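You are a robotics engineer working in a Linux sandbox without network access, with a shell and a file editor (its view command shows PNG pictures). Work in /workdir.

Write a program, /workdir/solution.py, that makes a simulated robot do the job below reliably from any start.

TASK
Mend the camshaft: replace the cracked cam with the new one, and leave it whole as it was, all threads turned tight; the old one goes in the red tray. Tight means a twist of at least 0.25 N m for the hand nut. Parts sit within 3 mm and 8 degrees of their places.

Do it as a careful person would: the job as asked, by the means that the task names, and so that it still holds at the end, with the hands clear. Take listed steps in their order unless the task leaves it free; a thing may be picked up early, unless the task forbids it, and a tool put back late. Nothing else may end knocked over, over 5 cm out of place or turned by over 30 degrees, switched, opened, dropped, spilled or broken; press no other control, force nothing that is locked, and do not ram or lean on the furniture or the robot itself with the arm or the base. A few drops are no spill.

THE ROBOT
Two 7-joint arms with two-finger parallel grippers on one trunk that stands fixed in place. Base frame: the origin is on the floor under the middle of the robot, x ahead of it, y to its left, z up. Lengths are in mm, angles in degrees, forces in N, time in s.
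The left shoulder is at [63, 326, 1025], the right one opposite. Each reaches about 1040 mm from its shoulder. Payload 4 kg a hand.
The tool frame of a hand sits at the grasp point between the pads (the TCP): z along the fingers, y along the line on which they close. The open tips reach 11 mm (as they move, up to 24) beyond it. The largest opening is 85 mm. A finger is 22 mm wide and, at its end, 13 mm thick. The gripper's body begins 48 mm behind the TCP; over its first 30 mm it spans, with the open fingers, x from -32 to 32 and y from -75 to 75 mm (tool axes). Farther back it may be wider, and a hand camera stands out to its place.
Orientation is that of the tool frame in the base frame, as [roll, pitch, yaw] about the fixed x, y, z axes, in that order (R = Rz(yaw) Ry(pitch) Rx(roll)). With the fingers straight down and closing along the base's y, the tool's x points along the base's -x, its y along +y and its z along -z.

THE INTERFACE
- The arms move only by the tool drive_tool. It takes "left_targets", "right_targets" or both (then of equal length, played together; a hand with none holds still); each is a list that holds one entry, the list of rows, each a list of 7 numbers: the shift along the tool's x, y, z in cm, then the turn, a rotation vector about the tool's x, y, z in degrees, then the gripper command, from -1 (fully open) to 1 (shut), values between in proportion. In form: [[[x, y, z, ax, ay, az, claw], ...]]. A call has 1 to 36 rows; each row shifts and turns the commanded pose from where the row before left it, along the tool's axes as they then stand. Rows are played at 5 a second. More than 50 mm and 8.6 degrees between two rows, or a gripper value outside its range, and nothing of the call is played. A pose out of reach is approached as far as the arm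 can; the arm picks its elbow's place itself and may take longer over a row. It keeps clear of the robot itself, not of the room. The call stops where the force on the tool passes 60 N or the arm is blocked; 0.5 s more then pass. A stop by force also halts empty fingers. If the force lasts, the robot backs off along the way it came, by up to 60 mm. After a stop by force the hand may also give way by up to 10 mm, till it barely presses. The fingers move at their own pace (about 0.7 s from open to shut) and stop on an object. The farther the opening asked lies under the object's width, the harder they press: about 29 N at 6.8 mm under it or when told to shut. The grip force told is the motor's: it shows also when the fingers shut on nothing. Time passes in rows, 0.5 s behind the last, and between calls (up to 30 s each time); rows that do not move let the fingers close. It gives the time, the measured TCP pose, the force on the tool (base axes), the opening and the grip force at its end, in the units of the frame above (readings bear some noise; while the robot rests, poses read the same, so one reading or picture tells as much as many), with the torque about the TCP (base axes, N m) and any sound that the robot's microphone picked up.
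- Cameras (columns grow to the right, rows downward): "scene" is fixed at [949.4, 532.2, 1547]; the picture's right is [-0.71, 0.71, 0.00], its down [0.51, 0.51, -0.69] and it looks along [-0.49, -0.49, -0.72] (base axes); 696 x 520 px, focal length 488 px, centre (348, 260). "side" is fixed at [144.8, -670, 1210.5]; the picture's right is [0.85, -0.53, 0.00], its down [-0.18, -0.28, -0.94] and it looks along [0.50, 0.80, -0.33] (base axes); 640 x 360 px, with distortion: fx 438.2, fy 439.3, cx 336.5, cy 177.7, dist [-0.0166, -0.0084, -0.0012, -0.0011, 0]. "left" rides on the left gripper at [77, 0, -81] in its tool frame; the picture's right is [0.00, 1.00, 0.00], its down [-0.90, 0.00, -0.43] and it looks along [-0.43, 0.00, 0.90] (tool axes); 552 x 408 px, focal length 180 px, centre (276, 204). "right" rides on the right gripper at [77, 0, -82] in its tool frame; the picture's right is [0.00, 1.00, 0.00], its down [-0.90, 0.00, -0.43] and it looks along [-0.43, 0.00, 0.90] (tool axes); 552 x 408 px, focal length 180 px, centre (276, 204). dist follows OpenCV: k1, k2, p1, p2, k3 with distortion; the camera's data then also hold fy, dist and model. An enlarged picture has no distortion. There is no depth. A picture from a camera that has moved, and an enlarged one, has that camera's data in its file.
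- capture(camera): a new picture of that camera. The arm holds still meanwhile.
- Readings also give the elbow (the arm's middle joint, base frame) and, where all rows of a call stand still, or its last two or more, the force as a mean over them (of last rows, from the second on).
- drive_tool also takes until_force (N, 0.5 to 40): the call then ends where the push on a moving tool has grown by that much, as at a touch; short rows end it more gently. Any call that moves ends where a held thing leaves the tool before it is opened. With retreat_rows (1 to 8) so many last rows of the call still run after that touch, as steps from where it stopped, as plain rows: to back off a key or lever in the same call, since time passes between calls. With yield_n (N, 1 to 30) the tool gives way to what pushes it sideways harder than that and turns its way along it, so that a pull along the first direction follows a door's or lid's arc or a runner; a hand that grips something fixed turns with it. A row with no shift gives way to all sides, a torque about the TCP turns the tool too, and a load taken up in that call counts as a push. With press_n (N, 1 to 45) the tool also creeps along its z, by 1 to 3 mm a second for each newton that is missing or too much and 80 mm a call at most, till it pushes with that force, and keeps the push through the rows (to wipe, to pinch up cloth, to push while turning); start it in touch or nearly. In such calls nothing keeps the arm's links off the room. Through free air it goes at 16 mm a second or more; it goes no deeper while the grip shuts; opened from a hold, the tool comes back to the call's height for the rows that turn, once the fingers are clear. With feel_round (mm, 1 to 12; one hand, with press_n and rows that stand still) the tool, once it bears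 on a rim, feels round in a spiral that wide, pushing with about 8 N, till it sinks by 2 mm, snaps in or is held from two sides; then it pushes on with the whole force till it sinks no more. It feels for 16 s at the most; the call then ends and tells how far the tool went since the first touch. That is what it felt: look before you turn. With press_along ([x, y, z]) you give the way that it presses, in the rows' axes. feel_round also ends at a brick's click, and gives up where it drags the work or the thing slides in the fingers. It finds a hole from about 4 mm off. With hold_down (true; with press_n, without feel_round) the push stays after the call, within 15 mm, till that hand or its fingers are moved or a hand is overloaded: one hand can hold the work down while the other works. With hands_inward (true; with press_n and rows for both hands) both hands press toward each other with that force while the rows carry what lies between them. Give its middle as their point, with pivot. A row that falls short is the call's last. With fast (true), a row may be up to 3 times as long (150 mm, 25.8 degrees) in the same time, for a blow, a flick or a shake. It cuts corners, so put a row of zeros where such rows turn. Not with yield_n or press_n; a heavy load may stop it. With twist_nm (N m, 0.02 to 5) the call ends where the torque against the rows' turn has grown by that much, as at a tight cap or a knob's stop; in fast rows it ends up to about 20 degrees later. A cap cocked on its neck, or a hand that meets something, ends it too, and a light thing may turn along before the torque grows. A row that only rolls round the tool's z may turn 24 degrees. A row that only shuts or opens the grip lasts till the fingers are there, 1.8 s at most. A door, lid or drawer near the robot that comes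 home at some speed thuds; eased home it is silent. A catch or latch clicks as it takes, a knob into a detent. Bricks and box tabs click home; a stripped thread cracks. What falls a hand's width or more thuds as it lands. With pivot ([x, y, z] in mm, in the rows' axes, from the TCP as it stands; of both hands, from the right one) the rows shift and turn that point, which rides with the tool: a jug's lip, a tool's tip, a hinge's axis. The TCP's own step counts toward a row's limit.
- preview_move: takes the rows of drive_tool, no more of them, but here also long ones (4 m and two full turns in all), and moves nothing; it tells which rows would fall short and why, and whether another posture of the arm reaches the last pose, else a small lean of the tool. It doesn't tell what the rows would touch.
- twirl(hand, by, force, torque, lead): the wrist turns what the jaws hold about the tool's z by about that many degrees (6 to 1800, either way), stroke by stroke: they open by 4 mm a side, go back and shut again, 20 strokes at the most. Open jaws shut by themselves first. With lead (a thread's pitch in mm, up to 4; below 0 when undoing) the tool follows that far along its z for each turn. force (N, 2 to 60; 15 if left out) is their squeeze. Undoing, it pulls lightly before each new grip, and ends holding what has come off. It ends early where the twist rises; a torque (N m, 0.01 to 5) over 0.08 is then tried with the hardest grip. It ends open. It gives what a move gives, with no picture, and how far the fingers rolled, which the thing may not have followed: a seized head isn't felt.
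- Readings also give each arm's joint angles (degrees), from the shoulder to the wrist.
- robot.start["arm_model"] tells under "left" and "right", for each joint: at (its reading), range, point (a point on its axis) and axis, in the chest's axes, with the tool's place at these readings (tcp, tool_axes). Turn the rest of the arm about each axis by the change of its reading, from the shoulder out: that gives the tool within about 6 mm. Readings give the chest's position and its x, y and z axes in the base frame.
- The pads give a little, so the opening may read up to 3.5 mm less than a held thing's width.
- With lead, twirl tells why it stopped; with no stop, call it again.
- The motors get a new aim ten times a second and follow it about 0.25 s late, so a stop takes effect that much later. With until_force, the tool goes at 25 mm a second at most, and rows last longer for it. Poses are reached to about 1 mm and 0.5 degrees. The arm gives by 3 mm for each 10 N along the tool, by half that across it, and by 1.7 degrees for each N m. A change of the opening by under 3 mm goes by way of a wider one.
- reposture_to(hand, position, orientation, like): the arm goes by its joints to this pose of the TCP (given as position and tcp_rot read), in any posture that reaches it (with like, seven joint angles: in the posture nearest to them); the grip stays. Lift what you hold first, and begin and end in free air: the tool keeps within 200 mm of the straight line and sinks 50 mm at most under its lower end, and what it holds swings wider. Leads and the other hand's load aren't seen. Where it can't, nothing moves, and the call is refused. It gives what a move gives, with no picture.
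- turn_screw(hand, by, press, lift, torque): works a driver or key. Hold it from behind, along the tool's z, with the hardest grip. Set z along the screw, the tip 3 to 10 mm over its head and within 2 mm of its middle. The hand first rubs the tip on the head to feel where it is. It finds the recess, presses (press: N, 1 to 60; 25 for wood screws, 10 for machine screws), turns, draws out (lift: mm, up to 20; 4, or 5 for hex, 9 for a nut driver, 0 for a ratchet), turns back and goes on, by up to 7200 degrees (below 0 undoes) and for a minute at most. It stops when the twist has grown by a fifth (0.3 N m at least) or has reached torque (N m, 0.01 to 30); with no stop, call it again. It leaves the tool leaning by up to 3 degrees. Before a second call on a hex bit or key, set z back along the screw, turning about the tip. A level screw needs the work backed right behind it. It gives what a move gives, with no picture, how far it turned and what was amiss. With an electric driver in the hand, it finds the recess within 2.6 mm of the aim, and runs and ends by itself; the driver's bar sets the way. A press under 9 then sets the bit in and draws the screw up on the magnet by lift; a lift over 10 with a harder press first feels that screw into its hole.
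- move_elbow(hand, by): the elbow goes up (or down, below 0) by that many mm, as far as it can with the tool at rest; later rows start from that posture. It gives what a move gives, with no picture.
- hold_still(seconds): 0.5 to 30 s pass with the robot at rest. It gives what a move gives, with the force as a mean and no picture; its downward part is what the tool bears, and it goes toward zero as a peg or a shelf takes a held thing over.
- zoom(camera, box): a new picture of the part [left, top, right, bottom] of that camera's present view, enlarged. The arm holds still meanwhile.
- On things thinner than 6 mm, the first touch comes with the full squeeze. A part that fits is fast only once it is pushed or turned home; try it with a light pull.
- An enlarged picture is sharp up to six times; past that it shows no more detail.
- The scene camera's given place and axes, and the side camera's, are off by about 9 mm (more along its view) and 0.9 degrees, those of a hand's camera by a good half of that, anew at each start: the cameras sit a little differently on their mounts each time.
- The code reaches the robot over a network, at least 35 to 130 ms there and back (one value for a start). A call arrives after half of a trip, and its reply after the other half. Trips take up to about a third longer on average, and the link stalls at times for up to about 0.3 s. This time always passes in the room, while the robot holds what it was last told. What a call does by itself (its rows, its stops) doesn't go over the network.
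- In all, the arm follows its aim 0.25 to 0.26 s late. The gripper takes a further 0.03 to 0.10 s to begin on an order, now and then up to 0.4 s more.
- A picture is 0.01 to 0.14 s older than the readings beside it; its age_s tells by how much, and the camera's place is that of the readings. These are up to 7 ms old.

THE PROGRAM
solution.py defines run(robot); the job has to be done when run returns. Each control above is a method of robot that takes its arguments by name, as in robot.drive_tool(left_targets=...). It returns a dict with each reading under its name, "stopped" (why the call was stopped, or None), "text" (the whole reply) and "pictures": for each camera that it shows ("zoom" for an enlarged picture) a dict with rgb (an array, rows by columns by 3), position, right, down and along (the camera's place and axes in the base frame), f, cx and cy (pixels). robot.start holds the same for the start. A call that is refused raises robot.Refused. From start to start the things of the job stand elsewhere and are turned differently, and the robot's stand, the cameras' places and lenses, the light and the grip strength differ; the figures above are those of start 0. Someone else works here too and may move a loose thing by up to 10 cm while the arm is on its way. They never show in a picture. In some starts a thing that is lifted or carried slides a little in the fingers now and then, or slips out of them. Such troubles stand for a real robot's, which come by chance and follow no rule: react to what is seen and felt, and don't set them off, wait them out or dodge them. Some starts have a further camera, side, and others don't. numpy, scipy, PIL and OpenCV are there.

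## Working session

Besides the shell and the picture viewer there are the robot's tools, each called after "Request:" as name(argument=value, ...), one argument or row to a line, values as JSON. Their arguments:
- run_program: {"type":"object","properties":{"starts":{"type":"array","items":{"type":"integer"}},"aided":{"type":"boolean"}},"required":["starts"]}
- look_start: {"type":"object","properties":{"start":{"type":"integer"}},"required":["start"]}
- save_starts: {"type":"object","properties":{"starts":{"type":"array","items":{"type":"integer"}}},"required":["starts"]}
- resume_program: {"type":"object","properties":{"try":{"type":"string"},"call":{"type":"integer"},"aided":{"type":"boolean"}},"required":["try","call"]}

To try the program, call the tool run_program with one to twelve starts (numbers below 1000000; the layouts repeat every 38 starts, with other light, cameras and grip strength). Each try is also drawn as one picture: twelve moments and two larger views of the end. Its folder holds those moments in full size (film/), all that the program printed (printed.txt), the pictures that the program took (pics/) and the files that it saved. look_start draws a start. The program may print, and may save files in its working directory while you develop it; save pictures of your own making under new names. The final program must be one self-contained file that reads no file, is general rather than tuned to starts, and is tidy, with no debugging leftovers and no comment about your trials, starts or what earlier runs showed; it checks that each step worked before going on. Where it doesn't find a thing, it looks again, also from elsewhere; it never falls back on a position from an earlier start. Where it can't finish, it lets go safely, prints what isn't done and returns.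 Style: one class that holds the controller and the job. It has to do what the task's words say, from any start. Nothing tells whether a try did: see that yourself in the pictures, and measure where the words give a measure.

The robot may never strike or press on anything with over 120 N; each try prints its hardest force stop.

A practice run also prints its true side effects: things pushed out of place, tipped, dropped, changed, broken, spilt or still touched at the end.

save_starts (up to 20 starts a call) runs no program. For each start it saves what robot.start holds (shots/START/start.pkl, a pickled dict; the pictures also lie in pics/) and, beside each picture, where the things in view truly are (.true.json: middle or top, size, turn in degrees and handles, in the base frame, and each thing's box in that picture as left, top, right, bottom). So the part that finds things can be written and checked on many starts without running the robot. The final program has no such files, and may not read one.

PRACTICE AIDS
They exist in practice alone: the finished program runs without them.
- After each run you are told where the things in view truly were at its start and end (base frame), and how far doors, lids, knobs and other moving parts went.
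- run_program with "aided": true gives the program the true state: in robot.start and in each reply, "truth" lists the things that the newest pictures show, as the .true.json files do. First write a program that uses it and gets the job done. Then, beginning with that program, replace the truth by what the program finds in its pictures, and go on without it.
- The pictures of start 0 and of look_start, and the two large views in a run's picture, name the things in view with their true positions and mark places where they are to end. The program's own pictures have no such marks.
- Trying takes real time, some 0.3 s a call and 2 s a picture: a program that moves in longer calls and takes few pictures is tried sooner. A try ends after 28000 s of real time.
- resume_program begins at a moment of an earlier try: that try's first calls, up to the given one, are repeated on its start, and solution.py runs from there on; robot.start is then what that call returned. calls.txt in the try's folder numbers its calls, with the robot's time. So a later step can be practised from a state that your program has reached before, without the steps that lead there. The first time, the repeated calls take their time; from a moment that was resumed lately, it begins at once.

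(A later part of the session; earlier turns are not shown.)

```bash
cd /workdir && cat src/c_survey.py src/b2_table.py
```

```text
    def look(self, point, size, hand=None):
        """An enlarged picture from a hand's camera of a patch of that size round a point."""
        hand = hand or self.hand
        height, width = self.first[hand]['rgb'].shape[:2]
        view = self.mounted(dict(self.first[hand], told=compose(self.pose(hand), self.lens[hand])),
                            self.mount.get(hand, np.zeros(6)))
        depth = max((point - view['eye']) @ view['axes'][:, 2], 20.0)
        half = np.clip(view['f'] * size / 2 / depth, height / 12, height / 2 - 1) * np.array([width / height, 1.0])
        middle = np.clip(self.project(view, point), half, [width, height] - half)
        box = np.round(np.r_[middle - half, middle + half]).astype(int).tolist()
        return self.view_of(self.robot.zoom(camera=hand, box=box)['pictures']['zoom'], hand)

    def find_fixture(self):
        """Find the plate from where the hands stand, else from a fan of other places."""
        views = list(self.first.values())
        for azimuth in (None, 0, 35, -35):
            if azimuth is not None:
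                for hand, side in zip(HANDS, (0, 0) if azimuth == 0 else (10, -10)):
                    lookout = self.shoulder[hand] + 400 * heading(azimuth + side) + 170 * UP
                    self.reposture(hand, (lookout, attitude(azimuth + side, 20)), False)
                views = [self.view_of(self.robot.capture(camera=c)['pictures'][c], c) for c in ('scene',) + HANDS]
            self.base = self.spot_plate(views)
            if self.base is not None:
                self.nose = bearing(self.chest[0] - self.base)
                return
        raise RuntimeError('the camshaft is nowhere to be seen')

    def calibrate(self, hand):
        """Look at the plate's bolts from several sides to fix the plate's pose and the camera's mounting."""
        outward = self.outward(hand, self.base)
        far = np.linalg.norm((self.base - self.shoulder[hand])[:2]) > 800
        goals = []
        for azimuth, tilt, roll in ((0, 0, 0), (30, 0, -45), (0, 14, 0), (-30, 0, 45), (0, -8, 70), (0, -8, -70)):
            rotation = attitude(outward + azimuth / (1 + far), tilt + (58 if far else 24)) @ turn(UP, roll)
            goals.append((self.base + (150 if far else 110) * UP - 145 * rotation[:, 2], rotation))
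        goals = [g for g in goals if self.posture(hand, g, far) is not None]
        if len(goals) < 3:
            raise RuntimeError(f'the {hand} hand cannot get a look at the plate')
        self.engage(hand, far, goals[:1])
        views, sightings = [], []
        for goal in goals:
            if self.in_reach(hand, self.route(goal)):
                self.travel(goal)
                views.append(self.look(self.base + 10 * UP, 200 if self.mount else 250))
                sightings += self.sight_bolts(views[-1])
                self.adjust(hand, sightings)
            if len(sightings) >= 13 and len(views) >= 4:
                break
        if len(sightings) < 8:
            raise RuntimeError(f'the {hand} camera does not show the bolts of the plate')
        views = [self.mounted(view, self.mount[hand]) for view in views]
        self.read_arrow(views)
        ring = self.base + contour(circle(100), 5.0)[0]
        colours = np.vstack([self.sample(view['rgb'], self.project(view, ring)) for view in views])
        self.tone[hand] = np.median(colours[colours.min(1) > 0.35 * colours.max()], axis=0) + 10.0
        self.fixture[hand] = self.base
        self.aim = {h: self.pose(h) for h in HANDS}

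    def sight_bolts(self, view):
        """The bolts in a picture, each as (view, place on the plate, pixel)."""
        pixels = self.bolts_in(view)
        spots = np.array([self.on_plane(view, p, self.table + BOLTS[0, 2]) for p in pixels]).reshape(-1, 3)
        if not self.mount:
            pairs = [(a, b) for a, b in itertools.combinations(spots, 2) if abs(np.linalg.norm(a - b) - 150) < 18]
            if not pairs:
                return []
            a, b = min(pairs, key=lambda pair: np.abs(np.linalg.norm(spots - sum(pair) / 2, axis=1) - 75).clip(0, 15).sum())
            self.base = np.r_[(a + b)[:2] / 2, self.table]
            self.nose += wrap(bearing(a - b) - 45 - self.nose, 90)
        gaps = [np.linalg.norm(BOLTS @ turn(UP, self.nose).T + self.base - spot, axis=1) for spot in spots]
        return [(view, BOLTS[gap.argmin()], pixel) for pixel, gap in zip(pixels, gaps) if gap.min() < 22]

    def adjust(self, hand, sightings):
        """Least squares over the bolt sightings for the plate's pose and the camera's mounting error."""
        def misses(values):
            out = [(self.project(self.mounted(view, values[4:]), values[:3] + turn(UP, values[3]) @ bolt) - pixel)
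                   * 300 / view['f'] / 0.15 for view, bolt, pixel in sightings]
            return np.concatenate(out + [values[4:] / [6, 6, 6, 0.6, 0.6, 0.6]])

        if len(sightings) >= 2:
            values = least_squares(misses, np.r_[self.base, self.nose, self.mount.get(hand, np.zeros(6))]).x
            values = least_squares(misses, values, loss='cauchy', f_scale=2.0).x
            self.base, self.nose, self.mount[hand] = values[:3], float(values[3]), values[4:]

    def read_arrow(self, views):
        """Settle which side of the plate carries the yellow arrow, along which the noses lie."""
        patch = self.grid((52, 0), 8, 1.0, PLATE_TOP)
        masks = [self.tinted(view, 'yellow').astype(np.float32) for view in views]
        votes = [sum(self.sample(mask, self.project(view, self.base + patch @ turn(UP, self.nose + 90 * k).T)).mean()
                     for view, mask in zip(views, masks)) for k in range(4)]
        if max(votes) > 0.15:
            self.nose = wrap(self.nose + 90 * int(np.argmax(votes)))
        elif not self.fixture:
            raise RuntimeError('the arrow on the plate is not to be seen')

    def overlook(self, aside):
        """Pictures of the table from high above, that far to the left of the camshaft."""
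        ahead, left = heading(self.nose + 180), heading(self.nose - 90)
        middle = self.base + aside * left
        for hand in sorted(HANDS, key=lambda h: np.linalg.norm(self.shoulder[h] - middle)):
            for back in (150, 230):
                goal = (middle - back * ahead + 320 * UP, attitude(self.nose + 180, 22))
                if self.posture(hand, goal, False) is not None and self.engage(hand, False, [goal]):
                    self.travel(goal)
                    self.fingers(85)
                    return [self.look(middle + side * left + 30 * ahead, 520) for side in (-210, 210)]
        return []

    def survey(self):
        """Find the fixture, calibrate both hands on it, and chart the table with the tray and the new cam."""
        self.find_fixture()
        for hand in sorted(HANDS, key=lambda h: -np.linalg.norm(self.shoulder[h] - self.base)):
            if hand not in self.fixture:
                self.calibrate(hand)
        views = self.overlook(0)
        if not views:
            raise RuntimeError('neither hand can get a view of the table')
        self.map_table(views)
        self.tray = self.spot_tray(views)
        self.map_borders()
        self.identify(self.spare, views)

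    def sight(self, part, guess):
        """A close look at a part that lies about as guessed. Returns its pose and the quality of the fit."""
        view = self.look(middle_of(part, guess), 125)
        pose, quality = self.fit_resting(view, part, guess, 10, 18 if part['where'] else 180)
        if part['where'] in (None, 'astray'):
            leaning = self.fit_leaning(view, part, guess, 12 if part['where'] else 180)
            pose, quality = leaning if leaning[1] > quality + 0.06 else (pose, quality)
        return pose, quality * (self.has_colour(view, part, pose) and not self.taken(part, pose))

    def taken(self, part, pose):
        """Whether the shaft or another part is known to fill this place."""
        middle = pose[0] + part['height'] / 2 * pose[1][:, 2]
        gaps = [(middle - self.place_of(p)[0] - p['height'] / 2 * UP, p['height']) for p in self.parts if p is not part and p['where']]
        if abs(pose[1][2, 2]) < 0.7:
            gaps.append((middle - self.base - STUD_TOP / 2 * UP, STUD_TOP))
        return any(np.linalg.norm(gap[:2]) < 22 and abs(gap[2]) < height / 2 + 1 for gap, height in gaps)

    def note(self, part, pose, quality):
        """Note how a part was seen to lie: on its seat, in the tray, flat on the table, or astray."""
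        level, yaw = pose[1][2, 2] > 0.99, bearing(pose[1][:, 0])
        above = pose[0][2] - self.table
        if quality < 0.38:
            part['where'] = None
        elif self.on_axis(pose[0]):
            seated = level and -5 < above - part['seat'] < (13 if part is self.nut else 5)
            aligned = not part['keyed'] or abs(wrap(yaw - self.nose)) < 15
            part.update(where='shaft' if seated and aligned else 'astray', pose=pose)
        elif part is self.cracked and self.in_tray(middle_of(part, pose)):
            part.update(where='tray', pose=pose)
        elif level and abs(above) < 5 and self.ground(pose[0]) == self.table and part['where'] != 'astray':
            part.update(where='table', pose=(pose[0] - above * UP, turn(UP, yaw)), tried=[])
        else:
            part.update(where='astray', pose=pose)

    def identify(self, part, views):
        """Take a closer look at what resembles the part in these pictures, and note where it is."""
        found = sorted((entry for view in views for entry in self.likely_places(view, part)), key=lambda entry: -entry[0])
        looked, best = [], (None, 0.0)
        for _, guess in found:
            middle = middle_of(part, guess)
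            if not self.taken(part, guess) and all(np.linalg.norm(middle - other) > 14 for other in looked):
                looked.append(middle)
                best = max(best, self.sight(part, guess), key=lambda seen: seen[1])
            if best[1] > 0.58 or len(looked) == 8:
                break
        if best[1] > 0.45:
            self.note(part, *best)
        return part['where'] is not None

    def search(self, part):
        """Look for a part from above, first where it was last."""
        last = 0.0 if part['pose'] is None else (part['pose'][0] - self.base) @ heading(self.nose - 90)
        for aside in (0.6 * last, 260, -260, 0):
            if self.identify(part, self.overlook(aside)):
                return
        raise RuntimeError(f"the {part['name']} is nowhere to be seen")

    def find_tray(self):
        for aside in (0, -260, 260):
            self.tray = self.spot_tray(self.overlook(aside))
            if self.tray:
                return
        raise RuntimeError('the red tray is nowhere to be seen')

    def spot_tray(self, views):
        """Pose of the red tray: the rectangle that is red both at the height of its rim and of its foot."""
        cells = self.grid(self.base, 720, 4.0, self.table)
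        red = 0.0
        for view in views:
            mask = self.tinted(view, 'red').astype(np.float32)
            red = np.maximum(red, np.minimum(*(self.sample(mask, self.project(view, cells + z * UP))
                                               for z in (TRAY_FLOOR, TRAY_RIM))))
        best = (0.0, None)
        for yaw in np.arange(0, 180, 3.0):
            beyond = (np.abs(self.grid((0, 0), 120, 4.0, 0.0) @ turn(UP, yaw))[..., :2] - TRAY_HALF).max(-1)
            inside, rim, outside = beyond < 0, (beyond < 0) & (beyond > -10), (beyond > 1) & (beyond < 20)
            kernel = 0.4 * inside / inside.sum() + 0.6 * rim / rim.sum() - 3 * outside / outside.sum()
            score = cv2.filter2D(red, -1, kernel.astype(np.float32))
            if score.max() > best[0]:
                best = (score.max(), (cells.reshape(-1, 3)[score.argmax()], turn(UP, yaw)))
        return best[1] if best[0] > 0.4 else None

    def map_table(self, views):
        """Chart the bare table round the plate: how far each place is from its borders and from anything on it."""
        self.cells = self.grid(self.base, 720, 4.0, self.table)
        bare = np.zeros(self.cells.shape[:2], bool)
        for view in views:
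            gx, gy, noise = self.slopes(view['rgb'], 1.6)
            smooth = np.sqrt((gx ** 2 + gy ** 2).sum(-1)) < max(3.5 * noise, 0.016)
            smooth = ndimage.binary_erosion(smooth & ~self.tinted(view, 'red'), iterations=2)
            bare |= self.sample(smooth.astype(np.float32), self.project(view, self.cells)) > 0.9
        reach = np.linalg.norm(self.cells - self.base, axis=-1)
        labels, _ = ndimage.label(ndimage.binary_erosion(bare, iterations=3))
        votes = np.bincount(labels[(reach < 140) & (labels > 0)], minlength=2)
        bare &= ndimage.binary_dilation(np.isin(labels, np.flatnonzero(votes > 0.15 * votes.sum())), iterations=4)
        self.room = 4 * ndimage.distance_transform_edt(bare)

    def map_borders(self):
        """Chart how far each place lies inside the table's borders; what stands on the table counts as table."""
        standing = np.min([self.beside(self.cells, prism) for prism in self.obstacles() if prism[3] < 30], axis=0) < 18
        table = (self.room > 0) | standing | (np.linalg.norm(self.cells - self.base, axis=-1) < 110)
        table = ndimage.binary_fill_holes(ndimage.binary_closing(table, iterations=3))
        self.inland = 4 * (ndimage.distance_transform_edt(table) - ndimage.distance_transform_edt(~table))

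    def charted(self, chart, points):
        columns, rows = np.clip(np.round((points[:, :2] - self.cells[0, 0, :2]) / 4), 0, len(chart) - 1).astype(int).T
        return chart[rows, columns]

    def likely_places(self, view, part):
        """Where a picture shows something like the part, at rest or hanging on the shaft, as (score, pose)."""
        field = self.directions(view['rgb'], 1.4)
        busy = cv2.blur(np.linalg.norm(field, axis=-1), (41, 41))
        cells = self.cells[self.inland > -30]
        cells[:, 2] = self.ground(cells)
        pixels = self.project(view, cells + part['height'] / 2 * UP)
        cells = cells[(self.sample(busy, pixels) > 0.22) & (np.linalg.norm(cells - self.base, axis=1) > 38)]
        tiles = np.unique(cells[:, :2] // 56, axis=0, return_inverse=True)[1]
        stack = max([p['seat'] + p['height'] for p in self.parts if p['where'] == 'shaft'] + [self.spare['seat']])
        groups = [cells[tiles == k] for k in np.unique(tiles)]
        groups += [self.base + np.outer(np.arange(z, min(z + 32, STUD_TOP), 2.0), UP) for z in np.arange(stack, STUD_TOP, 32)]
        rotations = [turn(UP, yaw) for yaw in (range(0, 360, 8) if part['keyed'] else [0])]
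        if not part['keyed']:
            rotations += [turn(UP, yaw) @ turn([0, 1, 0], 90) for yaw in range(0, 360 if part['skirt'] else 180, 10)]
        if part['skirt']:
            rotations.append(turn([1, 0, 0], 180))
        found = []
        for spots in groups:
            middle = spots.mean(0)
            score = np.array([self.agreement(view, field, part, resting(part, r, middle), spots - middle) for r in rotations])
            r, s = np.unravel_index(score.argmax(), score.shape)
            pose = resting(part, rotations[r], spots[s])
            if score[r, s] > 0.35:
                inland = self.charted(self.inland, spots[[s]])[0] > 0
                found.append((score[r, s] + 0.15 * inland + 0.15 * self.has_colour(view, part, pose), pose))
        return found

    def has_colour(self, view, part, pose):
        """Whether the part's colour shows at this pose, judged against the table's."""
        if abs(pose[1][2, 2]) > 0.7:
            ring = contour(part['outline'], 3.0)[0] * max(0.82, 13.5 / np.abs(part['outline']).max())
            points = (ring + (part['height'] if pose[1][2, 2] > 0 else part['skirt']) * UP) @ pose[1].T + pose[0]
        else:
            points = pose[0] + np.outer(np.linspace(part['skirt'] + 2, part['height'] - 2, 9), pose[1][:, 2]) + part['width'] / 2 * UP
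        samples = (self.sample(view['rgb'], self.project(view, points)) + 10.0) / self.tone[view['camera']]
        red, green, blue = np.median(samples, axis=0)
        colour = 'brown' if red > 1.3 * blue else 'dark' if green < 0.6 else 'pale'
        return colour in part['colour'] and red < 1.9 * green and np.mean(samples[:, 2] > 1.7 * samples[:, 0]) < 0.2
```

```bash
cd /workdir && cat src/d_plan.py src/b_vision.py
```

```text
    # ------------------------------------------------------------------ planning

    @staticmethod
    def grasp(part, position, style, azimuth):
        """Tool pose whose pads meet an upright part on its axis, with the finger tips at its grip height."""
        tilt, higher = style
        rotation, inset = attitude(azimuth, tilt), 11 * np.clip(tilt / 45, -1, 1)
        height = part['grip'] + higher + (11 - abs(inset)) * np.sin(np.radians(abs(tilt)))
        return position + height * UP - rotation @ [-inset, 0, tip_reach(part['width'])], rotation

    def headroom(self, position):
        """How far a part rises from this place before it moves sideways."""
        return self.table + STUD_TOP + 14 - position[2] if self.on_axis(position) else TRAY_RIM + 12

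    def strain(self, part, position, manner, azimuths):
        """Rough cost of grasps at a place from several azimuths: how far the arm twists and stretches."""
        hand, _, (tilt, higher) = manner
        off = np.abs(wrap(azimuths - self.outward(hand, position)))
        lean, angles = np.radians(tilt), np.radians(azimuths)
        along = np.column_stack([np.sin(lean) * np.cos(angles), np.sin(lean) * np.sin(angles), -np.cos(lean) + 0 * angles])
        reach = np.linalg.norm(position + (30 + self.headroom(position)) * UP - 330 * along - self.shoulder[hand], axis=1)
        allowed = not self.on_axis(position) or (tilt in part['tilts'] and not higher)
        possible = allowed & (reach < 740) & (off <= (140 if tilt < 30 else 105 - tilt))
        return np.where(possible, off / (90 - tilt) + np.maximum(reach - 630, 0) / 60, np.inf)

    def hindrance(self, part, position, manner, azimuth):
        """Further cost of one grasp, from the gap round the open hand; infinite where the arm cannot take it."""
        hand, flipped, style = manner
        tool = self.grasp(part, position, style, azimuth)
        prisms = [p for p in self.obstacles(but=part) if p[0][2] > position[2] + part['grip'] + style[1] - 1]
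        gap = self.clearance(self.hull(part['width'] + WIDE) @ tool[1].T + tool[0], prisms)
        lifts = (0, self.headroom(position), max(self.table + 170 - tool[0][2], 0))
        if gap < 3 or any(self.posture(hand, raised(tool, z), flipped) is None for z in lifts):
            return np.inf
        return max(11 - gap, 0) / 1.5 + self.repeats(part, tool)

    @staticmethod
    def repeats(part, tool):
        """Cost of a grasp that is much like those that have failed on this part."""
        return sum(max(4 - np.linalg.norm(rotvec(tool[1].T @ other)) / 12, 0) for other in part['tried'])

    def spots(self, part):
        """Places on the bare table, clear of everything else, as (cost, position), best first."""
        cells = self.cells[::3, ::3][self.room[::3, ::3] > 42]
        cells = cells[np.linalg.norm(cells - self.base, axis=1) < 460]
        costs = np.linalg.norm(cells - self.base, axis=1) / 90 + np.maximum(110 - self.charted(self.inland, cells), 0) / 35
        prisms, spots = self.obstacles(but=part), []
        for k in np.argsort(costs):
            position = np.r_[cells[k, :2], self.table]
            if (len(spots) < 36 and all(np.linalg.norm(position - other) > 50 for _, other in spots)
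                    and self.clearance(position[None] - 200 * UP, prisms, terrain=False) > 68 + part['lobe']):
                spots.append((costs[k], position))
        return spots

    def plans(self, part, where):
        """First legs of the cheapest ways to take a part somewhere, regrasping on the table where one grasp will not do.

        The search runs over places and yaws in steps of 10 degrees, and checks a grasp in full only once a way uses it.
        A leg is (hand, flipped wrist, style, azimuth at the start, kind of goal, pose there, azimuth there).
        """
        start = self.place_of(part)
        places = [(None, 0.0, start[0])] + [('table', *spot) for spot in self.spots(part)]
        if where == 'shaft':
            places.append((where, 0.0, self.seat_of(part)[0]))
        elif where == 'tray':
            places += [(where, abs(x) / 30, self.tray[0] + self.tray[1] @ [x, 0, TRAY_FLOOR]) for x in (0, -15, 15)]
        kinds, tolls, positions = (np.array(column) for column in zip(*places))
        manners = [(h, f, s) for h in HANDS for f in (False, True) for s in STYLES if s[0] >= 30 or not f]
        steps = np.arange(36)
        twists = steps[np.abs(wrap(10 * steps, 180)) <= 20] if part['keyed'] else steps
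        first = int(round((bearing(start[1][:, 0]) - self.nose) / 10)) % 36
        azimuths = np.tile(self.nose + 10.0 * steps, (len(places), 1))
        azimuths[0] += wrap(bearing(start[1][:, 0]) - azimuths[0, first])
        cost = np.array([[self.strain(part, p, m, a) for m in manners] for p, a in zip(positions, azimuths)])
        holding = (np.array([4 + STYLES[s] + 0.8 * (h != self.hand) + 1.5 * (f != (s[0] > 45)) for h, f, s in manners])[:, None]
                   + part['keyed'] * (wrap(10 * twists, 180) / 18) ** 2)
        askew = np.where((steps == 0) | (where != 'shaft'), 0.0, np.inf if part['keyed'] else 3.0)
        final = np.where(kinds == where, tolls, np.inf)[:, None] + askew
        checked = set()
        while True:
            to_go, levels = final, []
            for _ in range(3):
                put = cost[:, :, None] + to_go[:, None, (steps - twists[:, None]) % 36]
                take = cost[:, :, (steps + twists[:, None]) % 36] + (put.min((0, 3)) + holding)[..., None]
                to_go = np.minimum(final, np.where((kinds == 'table')[:, None], take.min((1, 2)) + tolls[:, None], np.inf))
                levels.insert(0, (take, put))
            if take[0, :, :, first].min() == np.inf:
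                return
            place, yaw, grasps = 0, first, []
            for take, put in levels:
                m, t = np.unravel_index(take[place, :, :, yaw].argmin(), holding.shape)
                goal, a = np.unravel_index(put[:, m, t].argmin(), azimuths.shape)
                grasps += [(place, m, (yaw + twists[t]) % 36), (goal, m, a)]
                place, yaw = goal, (a - twists[t]) % 36
                if final[place, yaw] < np.inf:
                    break
            for p, m, a in set(grasps) - checked:
                cost[p, m, a] += self.hindrance(part, positions[p], manners[m], azimuths[p, a])
            if checked.issuperset(grasps):
                (_, m, a), (goal, _, b) = grasps[:2]
                pose = (positions[goal], turn(UP, azimuths[goal, b] - azimuths[0, a]) @ start[1])
                yield *manners[m], azimuths[0, a], kinds[goal], pose, azimuths[goal, b]
                cost[0, m] += 2.0
                cost[goal, m] += 1.0
            checked.update(grasps)

    def awkwardness(self, part, tool, span):
        """Cost of a tool pose from the gaps round the open hand; infinite where it would touch something."""
        points = self.hull(span + NARROW) @ tool[1].T + tool[0]
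        prisms = self.obstacles(but=part)
        if points[:, 2].min() < self.table + 1.5 + TRAY_FLOOR * self.in_tray(tool[0]) or self.clearance(points, prisms) < 1.5:
            return np.inf
        gap = self.clearance(points, [p for p in prisms if p[0][2] > points[:, 2].min()])
        return max(12 - gap, 0) / 1.5 if gap > 3 else np.inf

    def stretch(self, hand, flipped, tool):
        """Cost of a tool pose for an arm: how far it twists and stretches; infinite where it cannot."""
        if any(self.posture(hand, raised(tool, z), flipped) is None for z in (0, 50)):
            return np.inf
        reach = np.linalg.norm(tool[0] - 310 * tool[1][:, 2] - self.shoulder[hand])
        return (abs(wrap(facing(tool[1]) - self.outward(hand, tool[0]))) / 70 + max(reach - 630, 0) / 60
                + 0.8 * (hand != self.hand) + 1.0 * (flipped != self.flipped(hand)))

    def rescues(self, part):
        """Ways to take a part that leans, lies on its side or is hemmed in, best first, with those tried before last.

        Each is (hand, flipped wrist, the part's pose, the tool's pose, width between the pads).
        """
        pose = part['pose']
        upturned = compose(pose, (part['height'] * UP, turn([1, 0, 0], 180)))
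        ends, tilts = [(pose, pose)], (-25, -15, -7, 0, 15, 30, 45, 55, 65)
        if pose[1][2, 2] < -0.7:
            ends, tilts = [(pose, upturned)], (-25, -30)
        elif pose[1][2, 2] < 0.7 and part is not self.nut:
            ends.append((upturned, upturned))
        sides = [(part['width'], 0.0, a) for a in range(0, 360, 15) if not part['keyed'] or abs(wrap(a, 180)) <= 15]
        sides += [(part['width'] + 2 * part['lobe'], part['lobe'], a) for a in (90, 270) if part['keyed']]
        grasps = []
        for (end, frame), tilt, higher, (span, along, azimuth) in itertools.product(ends, tilts, (0.0, 5.0), sides):
            tool = compose(frame, self.grasp(dict(part, width=span), along * heading(0), (tilt, higher), azimuth))
            if tool[1][2, 2] < -0.35 and abs(tool[1][2, 1]) < 0.45:
                cost = abs(tilt - 15) / 40 + higher / 3 + along / 10 + 3 * abs(tool[1][2, 1]) + self.repeats(part, tool)
                grasps.append((cost + self.awkwardness(part, tool, span), end, tool, span))
        ways = []
        for cost, end, tool, span in sorted(grasps, key=lambda grasp: grasp[0]):
            if cost < min([way[0] + 1.0 for way in ways] + [np.inf]):
                ways += [(cost + self.stretch(h, f, tool), h, f, end, tool, span) for h in HANDS for f in (False, True)]
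        return [way[1:] for way in sorted(ways, key=lambda way: way[0]) if way[0] < np.inf]

    def berths(self):
        """Ways to set the held part down, best first, as (flipped wrist, pose): upright if the hand can, else on its side."""
        part, hand, axis = self.held, self.hand, self.hold[1][:, 2]
        tilt = np.degrees(np.arctan2(axis[0], -axis[2]))
        if not -45 < tilt < 85:
            tilt = wrap(tilt + 70, 180) + 20
        ways = []
        for (cost, spot), off in itertools.product(self.spots(part)[:16], (0, 30, -30)):
            goal = resting(part, attitude(self.outward(hand, spot) + off, tilt) @ self.hold[1], spot)
            tool = self.carrying(raised(goal, 4.0))
            cost += self.awkwardness(part, tool, self.span)
            if cost < min([way[0] + 1.0 for way in ways] + [np.inf]):
                ways += [(cost + self.stretch(hand, f, tool), f, goal) for f in (False, True)]
        return [way[1:] for way in sorted(ways, key=lambda way: way[0]) if way[0] < np.inf]
    # ------------------------------------------------------------------ pictures

    def view_of(self, picture, camera):
        """A picture with its camera's pose, corrected by that camera's calibration."""
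        axes = Rotation.from_matrix(np.column_stack([picture[k] for k in ('right', 'down', 'along')])).as_matrix()
        view = dict(camera=camera, rgb=picture['rgb'], f=picture['f'], told=(picture['position'] + self.offset(camera), axes),
                    centre=np.array([picture['cx'], picture['cy']]) - 0.5)
        return self.mounted(view, self.mount.get(camera, np.zeros(6)))

    @staticmethod
    def mounted(view, error):
        eye, axes = compose(view['told'], (error[:3], Rotation.from_rotvec(error[3:], degrees=True).as_matrix()))
        return dict(view, eye=eye, axes=axes)

    @staticmethod
    def project(view, points):
        local = (points - view['eye']) @ view['axes']
        return view['f'] * local[..., :2] / np.maximum(local[..., 2:], 1e-3) + view['centre']

    @staticmethod
    def on_plane(view, pixel, z):
        ray = view['axes'] @ np.r_[(np.asarray(pixel) - view['centre']) / view['f'], 1.0]
        return view['eye'] + ray * (z - view['eye'][2]) / ray[2]

    @staticmethod
    def sample(image, pixels):
        count = pixels.size // 2
        padded = np.zeros((count // 1024 + 1, 1024, 2), np.float32)
        padded.reshape(-1, 2)[:count] = np.clip(pixels, -1e4, 1e4).reshape(-1, 2)
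        values = cv2.remap(image, padded, None, cv2.INTER_LINEAR).reshape((-1,) + image.shape[2:])
        return values[:count].reshape(pixels.shape[:-1] + image.shape[2:])

    @staticmethod
    def grid(middle, half, cell, z):
        steps = np.arange(-half, half + cell / 2, cell)
        x, y = np.meshgrid(middle[0] + steps, middle[1] + steps)
        return np.stack([x, y, np.full_like(x, z)], -1)

    @staticmethod
    def tinted(view, colour):
        """Mask of the pixels of a strong colour."""
        r, g, b = np.moveaxis(cv2.GaussianBlur(view['rgb'].astype(np.float32), (0, 0), 0.7), -1, 0)
        if colour == 'blue':
            return (b > 1.45 * r + 6) & (b > 1.25 * g)
        if colour == 'red':
            return (r > 1.7 * g + 8) & (r > 1.6 * b + 8) & (g < 1.45 * b + 6)
        return (np.minimum(r, g) > 1.45 * b + 15) & (g > 0.8 * r)

    @staticmethod
    def slopes(rgb, sigma):
        """Gradients of the log brightness per colour, and the level of their noise."""
        image = cv2.GaussianBlur(np.log(rgb.astype(np.float32) + 25), (0, 0), sigma)
        gx, gy = (cv2.Sobel(image, cv2.CV_32F, *d) / 8 for d in ((1, 0), (0, 1)))
        floor = np.percentile(np.sqrt((gx ** 2 + gy ** 2).sum(-1))[::3, ::3], 35)
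        return gx, gy, max(float(floor), 0.002 / sigma)

    def directions(self, rgb, sigma):
        """Edge direction as a doubled-angle vector whose length saturates with the contrast."""
        gx, gy, noise = self.slopes(rgb, sigma)
        xx, yy, xy = (gx * gx).sum(-1), (gy * gy).sum(-1), (gx * gy).sum(-1)
        return np.dstack([xx - yy, 2 * xy]) / (xx + yy + (4 * noise) ** 2)[..., None]

    # ------------------------------------------------------------------ fitting a part to a picture

    @staticmethod
    def edges(part, pose, eye, spacing=1.5):
        """Points and tangents, in the part's frame, of the edges that face the eye."""
        eye = pose[1].T @ (eye - pose[0])
        top = part['height'] * UP
        over, under = eye[2] > top[2], eye[2] < 0

        def off_axis(points, z):
            """How far from the axis the lines of sight from these points pass that height."""
            through = (points + (eye - points) * np.clip((z - points[:, 2:]) / (eye[2] - points[:, 2:]), 0, 1))[:, :2]
            return np.abs(through).max(1) if part['keyed'] else np.linalg.norm(through, axis=1)

        rim, rim_way = contour(part['outline'], spacing)
        bore, bore_way = contour(part['bore'], spacing)
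        foot = rim + part['skirt'] * UP
        sight = eye - foot
        turned = (np.cross(rim_way, UP) * sight).sum(1) / np.linalg.norm(sight, axis=1)
        flank, lit = turned > 0.12, (off_axis(bore, top[2]) < part['bore'].max() - 0.8) & (part['skirt'] == 0)
        lines = [(part['face'] * rim + top, rim_way, flank | over), (bore + top, bore_way, over), (bore, bore_way, lit | under),
                 (foot, rim_way, flank | (under & (off_axis(foot, 0.0) > NUT_HUB * (part['skirt'] > 0))))]
        if part['skirt']:
            hub, hub_way = contour(circle(NUT_HUB), spacing)
            lines.append((hub, hub_way, under | ((off_axis(hub, part['skirt']) > 22) & (hub @ eye > 300))))
        if abs(pose[1][2, 2]) < 0.7:
            for z in np.arange(spacing / 2, top[2] - part['skirt'], spacing):
                lines.append((foot + z * UP, UP + 0 * rim_way, turned * np.roll(turned, 1) < 0))
        return tuple(np.vstack([line[k][np.broadcast_to(line[2], len(line[k]))] for line in lines]) for k in (0, 1))

    def outline_in(self, view, points, tangents):
        pixels = self.project(view, points)
        way = self.project(view, points + 0.1 * tangents) - pixels
        way /= np.linalg.norm(way, axis=-1, keepdims=True) + 1e-9
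        return pixels, np.stack([way[..., 1], -way[..., 0]], -1)

    def past_shaft(self, view, points):
        """Which of these points the shaft does not hide."""
        sight, off = view['eye'] - points, (self.base - points)[:, :2]
        nearest = (sight[:, :2] * off).sum(1) / (sight[:, :2] ** 2).sum(1)
        below = (self.table + STUD_TOP - points[:, 2]) / sight[:, 2]
        return (below < 0) | (np.linalg.norm(np.clip(nearest, 0, below)[:, None] * sight[:, :2] - off, axis=1) > 10.5)

    def refine(self, view, slopes, part, pose, freedom):
        """Pull a pose onto the nearest edges. freedom: columns of allowed shifts and turns, scaled by their spread."""
        gx, gy, noise = slopes
        scale = view['f'] / np.linalg.norm(pose[0] - view['eye'])
        start, state, quality = pose, np.zeros(freedom.shape[1]), 0.0
        pivot = start[0] + start[1] @ (part['height'] / 2 * UP)

        def posed(values):
            step = freedom @ values
            position, rotation = swung(start, pivot, cv2.Rodrigues(np.radians(step[3:]))[0])
            return position + step[:3], rotation

        for reach in (2.5, 2.0, 1.5, 1.2, 1.2, 1.2):
            pose = posed(state)
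            points, tangents = self.edges(part, pose, view['eye'])
            shown = self.past_shaft(view, points @ pose[1].T + pose[0])
            points, tangents = (points[shown], tangents[shown]) if shown.mean() > 0.45 else (points, tangents)
            pixels, normals = self.outline_in(view, points @ pose[1].T + pose[0], tangents @ pose[1].T)
            span = max(reach * scale, 3.0)
            offsets = np.linspace(-span, span, 41)
            probes = pixels[:, None] + offsets[None, :, None] * normals[:, None]
            across = np.linalg.norm(self.sample(gx, probes) * normals[:, None, :1] +
                                    self.sample(gy, probes) * normals[:, None, 1:], axis=-1)
            best = np.argmax(across * np.exp(-0.7 * (offsets / span) ** 2), axis=1)
            strength = across[np.arange(len(best)), best]
            contrast = strength ** 2 / (strength ** 2 + (3 * noise) ** 2 + np.median(across, axis=1) ** 2)
            miss, tolerance = offsets[best], max(0.3 * scale, 0.8)
            support = contrast * np.exp(-0.5 * (miss / tolerance) ** 2)
            quality = float(np.sqrt(abs(np.linalg.det(support * normals.T @ normals) / np.linalg.det(normals.T @ normals))))
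            nudged = [posed(state + 1e-3 * e) for e in np.eye(len(state))]
            jacobian = np.column_stack([((self.project(view, points @ r.T + p) - pixels) * normals).sum(1) / 1e-3
                                        for p, r in nudged])
            step = np.zeros(len(state))
            for width in (span / 2, span / 3, span / 4):
                weight = contrast / (1 + ((miss - jacobian @ step) / width) ** 2) ** 2 / (3 * tolerance) ** 2
                step = np.linalg.solve(jacobian.T @ (weight[:, None] * jacobian) + np.eye(len(state)),
                                       jacobian.T @ (weight * miss) - state)
            state = state + step
        return posed(state), quality

    def agreement(self, view, field, part, pose, shifts):
        """How well a picture's edges follow the part's, with all directions weighed evenly, for each shift of a pose."""
        points, tangents = self.edges(part, pose, view['eye'], 3.0)
        points = points @ pose[1].T + pose[0]
        across, down = self.outline_in(view, points, tangents @ pose[1].T)[1].T
        ways = np.column_stack([across ** 2 - down ** 2, 2 * across * down])
        even = np.maximum(1 - ways @ np.linalg.solve(ways.T @ ways + np.eye(2), ways.sum(0)), 0.05)
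        seen = self.sample(field, self.project(view, shifts[:, None] + points))
        return seen.reshape(len(shifts), -1) @ (ways * even[:, None] / even.sum()).ravel()

    def fit(self, view, part, guess, rotations, pivot, shifts, freedom):
        """Best pose of the part, and its quality from 0 to 1, from the guess and the likeliest turns and shifts of it."""
        scale = view['f'] / np.linalg.norm(guess[0] - view['eye'])
        field = self.directions(view['rgb'], max(0.7 * scale, 1.0))
        turned = [swung(guess, pivot, rotation) for rotation in rotations]
        angles = np.minimum(np.linalg.norm(rotvec(rotations), axis=1), 30)
        score = np.array([self.agreement(view, field, part, pose, shifts) for pose in turned]) - 0.003 * angles[:, None]
        marks = np.array([[0, 0, part['height']], [0, 0, 0], [3 * part['lobe'], 0, 0]])
        pixels = np.array([self.project(view, shifts[:, None] + marks @ r.T + p) for p, r in turned])
        starts, t = [guess], angles.argmin()
        for _ in range(6):
            s = score[t].argmax()
            starts.append((turned[t][0] + shifts[s], turned[t][1]))
            score[np.linalg.norm(pixels - pixels[t, s], axis=-1).max(-1) < 2.5 * scale] = -1
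            t = score.max(1).argmax()
        slopes = self.slopes(view['rgb'], max(0.15 * scale, 0.8))
        return max((self.refine(view, slopes, part, start, freedom) for start in starts),
                   key=lambda found: found[1] - 0.001 * min(np.linalg.norm(rotvec(found[0][1] @ guess[1].T)), 30))

    def fit_resting(self, view, part, guess, spread, swing):
        """Fit a part that lies level within a spread (mm) and a swing (degrees) of the guess."""
        turnable = part['keyed'] or abs(guess[1][2, 2]) < 0.7
        spins = [turn(UP, a) for a in (np.arange(-swing, swing + 1, 6.0) if turnable else [0.0])]
        return self.fit(view, part, guess, spins, middle_of(part, guess), self.grid((0, 0), spread, 2.0, 0.0).reshape(-1, 3),
                        np.diag([5, 5, 0.5, 0.3, 0.3, 8.0 * turnable]))

    def fit_leaning(self, view, part, guess, swing):
        """Fit a part that may lean on something."""
        leans = [np.eye(3)] + [turn(heading(a), tilt) for tilt in (14, 28, 42) for a in range(0, 360, 45)]
        spins = np.arange(-swing, swing + 1, 12.0) if part['keyed'] or abs(guess[1][2, 2]) < 0.7 else [0.0]
        return self.fit(view, part, guess, [lean @ turn(UP, a) for lean in leans for a in spins], middle_of(part, guess),
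                        self.grid((0, 0), 10, 2.0, 0.0).reshape(-1, 3), np.diag([6, 6, 6, 10, 10, 8]))

    def fit_held(self, view, part, guess, tool):
        """Fit a part that may have slid or swivelled between the pads."""
        closing, axis = tool[1][:, 1], guess[1][:, 2]
        rotations = [turn(closing, pitch) @ turn(axis, spin)
                     for pitch in range(-24, 25, 6) for spin in ((-8, 0, 8) if part['keyed'] else (0,))]
        shifts = np.array([ahead * np.cross(closing, UP) - down * UP for ahead in range(-12, 13, 2) for down in range(-4, 13, 2)])
        freedom = np.zeros((6, 6))
        freedom[:3, :3] = tool[1] * [4.0, 1.0, 4.0]
        freedom[3:, 3:] = np.column_stack([6 * closing, 0.7 * np.cross(closing, axis), 6.0 * part['keyed'] * axis])
        slid = self.fit(view, part, guess, rotations, guess[0] + (part['grip'] + 7) * axis, shifts, freedom)
        firm = self.fit_resting(view, part, guess, 2, 6)
        return firm if firm[1] > slid[1] - 0.05 else slid

    # ------------------------------------------------------------------ finding the fixture and the tray

    def spot_plate(self, views):
        """Rough middle of the blue plate on the table: the place and height on which the views agree."""
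        masks = [self.tinted(view, 'blue').astype(np.float32) for view in views]
        radius = np.linalg.norm(self.grid((0, 0), 128, 8.0, 0.0), axis=-1)
        inner, outer = (radius < 68) & (radius > 30), (radius > 90) & (radius < 128)
        kernel = (inner / inner.sum() - 2 * outer / outer.sum()).astype(np.float32)
        best = (0.0, None)
        for z in np.arange(600.0, 950.0, 10.0):
            cells = self.grid((500, 0), 800, 8.0, z)
            score = sum(np.maximum(cv2.filter2D(self.sample(mask, self.project(view, cells)), -1, kernel), 0)
                        for view, mask in zip(views, masks))
            if score.max() > best[0]:
                best = (score.max(), cells.reshape(-1, 3)[score.argmax()] - PLATE_TOP * UP)
        return best[1] if best[0] > 0.75 else None

    def bolts_in(self, view):
        """Pixels of the bolt heads: round gaps of the right size in the blue."""
        blue = self.tinted(view, 'blue')
        blue = ndimage.binary_closing(blue, iterations=1)
        labels, count = ndimage.label(ndimage.binary_fill_holes(blue) & ~blue)
        found = []
        for k, box in enumerate(ndimage.find_objects(labels), 1):
            rows, columns = np.nonzero(ndimage.binary_fill_holes(labels[box] == k))
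            pixel = np.array([columns.mean() + box[1].start, rows.mean() + box[0].start])
            here, right, below = (self.on_plane(view, pixel + d, self.table + BOLTS[0, 2]) for d in ((0, 0), (1, 0), (0, 1)))
            spots = np.outer(columns, right - here) + np.outer(rows, below - here)
            radii = 2 * np.sqrt(np.linalg.eigvalsh(np.cov(spots[:, :2].T))) if len(rows) > 20 else np.zeros(2)
            if radii[0] > 5.0 and radii[1] < 8.5 and radii[1] < 1.3 * radii[0]:
                found.append(pixel)
        return found
```

```bash
cd /workdir && cat dev/dbg.py dev/ed.py dev/show.py dev/t10.py; ls; ls tries 2>/dev/null | tail -30
```

```text
import pickle as _pk, time as _tm, traceback as _tb
np.set_printoptions(precision=1, suppress=True, linewidth=200)
DROPS=0
class Dev(CamshaftRepair):
    LOG=[]; N=0; TRUTH=None; DROPPED=[]
    def say(s,*a):
        line=f"[{s.now['time']:.0f} #{s.N}] "+' '.join(str(x) for x in a)
        open('trace.txt','a').write(line+'\n')
    def snap(s):
        s.now.pop('pictures',None)
        return _pk.loads(_pk.dumps({k:v for k,v in s.__dict__.items() if k not in('robot','cells','room','inland','say','first')}))
    def step(s):
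        s.LOG.append(('state',s.N,s.snap()))
        try: return super().step()
        except Exception as e:
            s.say('EXC',repr(e), '' if isinstance(e,RuntimeError) else _tb.format_exc()[-600:]); raise
    def attempt(s,f,*a):
        import io,contextlib
        with contextlib.redirect_stdout(io.StringIO()) as o: r=super().attempt(f,*a)
        if not r: s.SET=getattr(s,'SET',[])+[o.getvalue()[9:].strip()[:40]]
        return r
    def call(s,control,**a):
        try: r=super().call(control,**a)
        except s.robot.Refused as e:
            s.say('REFUSED',control,e); raise
        if control=='twirl': s.say(control,a.get('by'),a['hand'],r.get('fingers rolled'),r['stopped'],np.array(r[a['hand']+'_position']),r[a['hand']+'_opening'],r.get('heard',''))
        elif control=='reposture_to': s.say(control,a['hand'],r['stopped'],r[a['hand']+'_joint angles'])
        elif control=='hold_still': s.say('  still',s.force(s.hand))
        elif r['stopped'] or 'heard' in r['text']: s.say('  stop',str(r['stopped']).replace('the force on the tool changed by as much as was asked','TOUCH').split('; the commanded')[0],np.array(r[s.hand+'_position']),r[s.hand+'_force'],r[s.hand+'_opening'],r.get('heard',''))
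        return r
    def look(s,point,size,hand=None):
        z=s.robot.zoom
        class R:
            def zoom(_,**a):
                r=z(**a); Dev.TRUTH=r.get('truth'); return r
        keep,s.robot=s.robot,R()
        try: v=super().look(point,size,hand)
        finally: s.robot=keep
        Dev.VIEW=v; return v
    def calibrate(s,h):
        super().calibrate(h); s.say('cal',h,s.base,round(s.nose,1),s.mount[h],s.tone[h])
    def transfer(s,p,w):
        s.say('== transfer',p['name'],p['where'],'->',w,s.place_of(p)[0]-s.base,round(bearing(s.place_of(p)[1][:,0]))); return super().transfer(p,w)
    def rescue(s,p):
        s.say('== rescue',p['name'],p['pose'][0]-s.base,'axis',p['pose'][1][:,2].round(2).tolist()); return super().rescue(p)
    def engage(s,h,f,g):
        r=super().engage(h,f,g); s.say('engage',h,f,r); return r
    def pick(s,p,t,w):
        s.say('pick',p['name'],'z',t[1][:,2].round(2).tolist(),'az',round(facing(t[1])),w); r=super().pick(p,t,w); s.say('picked',r,s.now[s.hand+'_opening'],s.now[s.hand+'_finger_force'],s.now[s.hand+'_joint angles']); return r
    def lay(s,g,w):
        s.say('lay',w,g[0]-s.base,round(bearing(g[1][:,0])),round(g[1][2,2],2)); return super().lay(g,w)
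    def slide(s,f):
        r=super().slide(f); s.say('slide to',round(f-s.table,1),r,s.carried()[0]-s.base); return r
    def bear_down(s,f):
        r=super().bear_down(f); s.say('bear_down',round(f-s.table,1),'rests at',round(r,1)); return r
    def spot_tray(s,v):
        r=super().spot_tray(v); s.LOG.append(('tray',s.N,v,r)); s.say('tray',r and (r[0]-s.base,round(bearing(r[1][:,0])))); return r
    def fit_held(s,v,p,g,t):
        r=super().fit_held(v,p,g,t); s.LOG.append(('held',s.N,v,p['name'],g,t,r))
        s.say('fit_held',p['name'],'q',round(r[1],2),'shift',r[0][0]-g[0],'rot',rotvec(r[0][1]@g[1].T)); return r
    def sight(s,p,g):
        r=super().sight(p,g); s.LOG.append(('rest',s.N,Dev.VIEW,p['name'],g,(p['where'],Dev.TRUTH),r))
        s.say('sight',p['name'],p['where'],'q',round(r[1],2),r[0][0]-s.base,'shift',r[0][0]-g[0],'axis',r[0][1][:,2].round(2).tolist()); return r
    def overlook(s,a):
        r=super().overlook(a); s.LOG.append(('over',s.N,r,Dev.TRUTH)); return r
    def travel(s,goal):
        if DROPS and s.held:
            rng=s.__dict__.setdefault('rng',np.random.default_rng(int(abs(s.base[0]*1e4))))
            name=s.held['name']; stops=[s.aim[s.hand]]+s.route(goal)
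            poses=[p for a,b in zip(stops,stops[1:]) for p in s.path(s.hand,a,b,40.,8.,True)][:34]
            high=[k for k,p in enumerate(poses) if compose(p,s.hold)[0][2]>s.table+45]
            if high and len(Dev.DROPPED)<DROPS and Dev.DROPPED.count(name)<1 and rng.random()<{'spacer tube':0.6,'hand nut':0.3}.get(name,0.15):
                Dev.DROPPED.append(name)
                rows=s.rows(s.hand,poses); k=int(rng.choice(high)); claw=1-2*min(s.span+25,85)/85
                rows=rows[:k+2]+[[0.]*7]
                for r in rows[max(k-1,0):]: r[6]=claw
                s.claw[s.hand]=claw
                s.call('drive_tool',**{s.hand+'_targets':[rows]}); s.aim[s.hand]=s.pose(s.hand)
                s.say('#### DROP',name,s.carried()[0]-s.base); s.check_hold('left the tool')
        return super().travel(goal)
    def feel_round(s):
        super().feel_round(); s.say('feel_round',s.carried()[0]-s.base)
    def breakaway(s):
        seat=s.seat_of(s.nut); h=s.hand; tool=s.grasp(s.nut,seat[0],(0,0.),s.outward(h,s.base))
        s.engage(h,False,[raised(tool,60),tool]); s.fingers(62); s.travel(raised(tool,60)); s.move(tool,stride=4.,touch=7); s.fingers(0)
        t0=s.call('hold_still',seconds=0.5)[h+'_ft_torque'][2]; out=[]
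        for k in range(14):
            r=s.call('drive_tool',**{h+'_targets':[[[0,0,0,0,0,-0.5 if k<10 else -3,1.]]]}); out.append(round(r[h+'_ft_torque'][2]-t0,2))
        print('breakaway',out); s.fingers(62); s.aim[h]=s.pose(h); s.move(raised(tool,80))

class Count:
    def __init__(s,r): s.r=r; s.start=r.start; s.Refused=r.Refused
    def __getattr__(s,k):
        f=getattr(s.r,k)
        def g(**a):
            Dev.N+=1; return f(**a)
        return g

def finish(x):
    try:
        x.run()
        if DROPS and not x.next_move(): x.breakaway()
    except Exception: x.say(_tb.format_exc()); print('CRASH',_tb.format_exc()[-150:])
    finally:
        import collections; print(dict(collections.Counter(getattr(x,'SET',[]))))
        _pk.dump(dict(log=Dev.LOG,maps=(x.cells,x.room,x.inland),end=x.snap(),first=x.first),open('log.pkl','wb'))

def run(robot):
    finish(Dev(Count(robot)))
def sub(path, old, new, n=1):
    path='/workdir/src/'+path
    s=open(path).read(); assert s.count(old)>=1, (path, old); assert n is None or s.count(old)==n,(path,old,s.count(old)); open(path,'w').write(s.replace(old,new))
def block(path, start, end, new):
    path='/workdir/src/'+path
    s=open(path).read(); i=s.index(start); j=len(s) if end is None else s.index(end,i+1); open(path,'w').write(s[:i]+new+s[j:])

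import pickle,cv2,numpy as np,sys
sys.path.insert(0,'/workdir/dev')
from sol import *
SH={'cracked cam':CAM,'new cam':CAM,'upper cam':CAM,'spacer tube':SPACER,'bearing bush':BUSH,'hand nut':NUT}
def draw(v,name,pose,txt,w=400):
    x=CamshaftRepair.__new__(CamshaftRepair)
    im=np.ascontiguousarray(v['rgb'][...,::-1]).copy()
    pts,_=x.edges(SH[name],pose,v['eye'],3.0)
    for p in x.project(v,pts@pose[1].T+pose[0]): cv2.circle(im,tuple(int(round(c)) for c in np.clip(p,-999,9999)),1,(0,255,0),-1)
    im=cv2.resize(im,(w,int(w*.74)),interpolation=cv2.INTER_AREA); cv2.putText(im,txt,(4,16),0,0.5,(0,255,255),1); return im
def mont(ims,n=4):
    while len(ims)%n: ims.append(ims[0]*0)
    cv2.imwrite('/workdir/dev/m.png',np.vstack([np.hstack(ims[k:k+n]) for k in range(0,len(ims),n)]))
if __name__=='__main__':
    ims=[]
    for a in sys.argv[1:]:
        run,*sel=a.split(':'); L=pickle.load(open(f'/workdir/runs/{run}/log.pkl','rb'))['log']
        for e in L:
            if e[0] in('held','rest') and (not sel or any(s==str(e[1]) or s==e[3].split()[0] for s in sel[0].split(','))):
                ims.append(draw(e[2],e[3],e[-1][0],f"{run[4:]} #{e[1]} {e[0]} {e[-1][1]:.2f}"))
    mont(ims)
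import pickle,sys,time,numpy as np
sys.path.insert(0,'/workdir/dev')
from sol import *
np.set_printoptions(precision=1,suppress=True,linewidth=200)
def restore(D,st):
    x=CamshaftRepair.__new__(CamshaftRepair); x.__dict__.update(st); x.cells,x.room,x.inland=D['maps']
    for k in('cracked','spare','spacer','cam','bush','nut'):
        p=[q for q in x.parts if q['name']==getattr(x,k)['name']][0]; setattr(x,k,p)
        p.setdefault('lobe',12.2*p['keyed']); p.setdefault('tried',[])
    if x.held: x.held=[q for q in x.parts if q['name']==x.held['name']][0]
    return x
if __name__=='__main__':
  for run in sys.argv[1:]:
    D=pickle.load(open(f'/workdir/runs/{run}/log.pkl','rb')); L=D['log']
    x=restore(D,D['end']); x.fixture={}
    P={p['name']:p for p in x.parts}
    ov=[e for e in L if e[0]=='over'][0][2]
    tone=np.median(ov[0]['rgb'].reshape(-1,3),axis=0)+10.; x.tone={h:tone for h in HANDS}
    out=[];t=time.time()
    for e in L:
        if e[0]=='held':
            r=x.fit_held(e[2],P[e[3]],e[4],e[5])
        elif e[0]=='rest':
            r=x.fit_resting(e[2],P[e[3]],e[4],*e[5])
            if e[2]['camera']==ov[0]['camera'] and not x.has_colour(e[2],P[e[3]],r[0]): print('colour',e[1],e[3])
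        else: continue
        d=np.linalg.norm(r[0][0]-e[-1][0][0]); a=np.linalg.norm(rotvec(r[0][1]@e[-1][0][1].T))
        if d>0.5 or a>1 or abs(r[1]-e[-1][1])>0.04: print(run,e[0],e[1],e[3],round(d,1),round(a,1),round(r[1],2),round(e[-1][1],2))
    print(run,'fits',round(time.time()-t,1))
    states=[e for e in L if e[0]=='state']
    for e in L:
        if e[0]=='over':
            st=[s for s in states if s[1]<=e[1]][-1][2]
            y=restore(D,st if st['base'] is not None else states[1][2]); 
            y.tone=x.tone
            if st['base'] is None: y.spare['where']=None
            part=[p for p in y.parts if p['where'] is None][0]
            t=time.time(); f=sorted((c for v in e[2] for c in y.likely_places(v,part)),key=lambda c:-c[0])
            print('  ',part['name'],round(time.time()-t,1),len(f),[(round(s,2),(p[0]-y.base).round().tolist(),round(p[1][2,2])) for s,p in f if not y.taken(part,p)][:5])
build.sh
dev
pics
runs
shots
solution.py
src
src_v1
start0
```

```bash
cd /workdir && ls runs | tail -14; grep -n "twirl\|EXC\|== " runs/016_*50*/trace.txt | cut -c1-260 | head -50; echo; grep -h "twirl" runs/014_*55*/trace.txt | cut -c1-300
```

```text
014_start61
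014_start64
014_start66
015_start31
016_start39
016_start40
016_start41
016_start43
016_start45
016_start46
016_start47
016_start49
016_start50
016_start51
8:[71 #42] == transfer hand nut shaft -> table [  0.   0. 138.] 180
11:[166 #47] twirl -720 right -720.0 None [535.5 -49.4 910.5] 62.0 
12:[236 #51] twirl -720 right -720.0 None [534.6 -49.8 913. ] 62.0 
13:[305 #55] twirl -720 right -720.0 None [535.2 -49.7 917.6] 62.0 
14:[352 #59] twirl -720 right -329.0 it turns too hard, or the strokes slip, at about 0.96 N m [537.7 -49.4 918.3] 62.0 
15:[418 #63] twirl -720 right -479.0 it turns too hard, or the strokes slip, at about 0.86 N m [533.4 -49.5 922.6] 60.8 
16:[463 #67] twirl -720 right -248.0 the twist at the wrist rose to the torque asked for [535.5 -50.3 918.2] 60.4 
17:[470 #69] EXC RuntimeError('the hand nut does not come off') 
20:[474 #75] == transfer hand nut shaft -> table [  0.   0. 138.] 180
23:[526 #80] twirl 360 right 360.0 None [534.8 -50.5 905.2] 60.9 
24:[578 #84] twirl -720 right -500.0 it has come off its thread and is still held [535.3 -49.6 914.6] 41.2 
33:[600 #95] == transfer bearing bush shaft -> table [  0.   0. 122.] 180
44:[632 #109] == transfer upper cam shaft -> table [  0.   0. 106.] 180
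55:[663 #123] == transfer spacer tube shaft -> table [ 0.  0. 46.] 180
64:[689 #132] EXC RuntimeError('the spacer tube slipped out of the fingers') 
101:[821 #188] EXC RuntimeError('the spacer tube is nowhere to be seen') 
138:[977 #244] EXC RuntimeError('the spacer tube is nowhere to be seen') 
175:[1144 #300] EXC RuntimeError('the spacer tube is nowhere to be seen') 
212:[1313 #356] EXC RuntimeError('the spacer tube is nowhere to be seen') 

[173 #48] twirl -720 right -720.0 None [585.8 -50.1 909.2] 62.1 
[242 #52] twirl -720 right -720.0 None [583.8 -49.4 911.6] 62.1 
[311 #56] twirl -720 right -720.0 None [584.  -49.3 916.1] 62.1 
[328 #60] twirl -720 right -180.0 it has come off its thread and is still held [584.6 -50.1 919.4] 41.9 
[877 #280] twirl 720 right 720.0 None [585.5 -49.7 913.3] 61.8 
[936 #284] twirl 720 right 720.0 None [585.  -50.1 909.7] 61.8 
[995 #288] twirl 720 right 720.0 None [585.2 -50.1 906.2] 61.8 
[1016 #292] twirl 720 right 32.0 the twist at the wrist rose to the torque asked for [585.4 -50.  906.1] 61.8 
```

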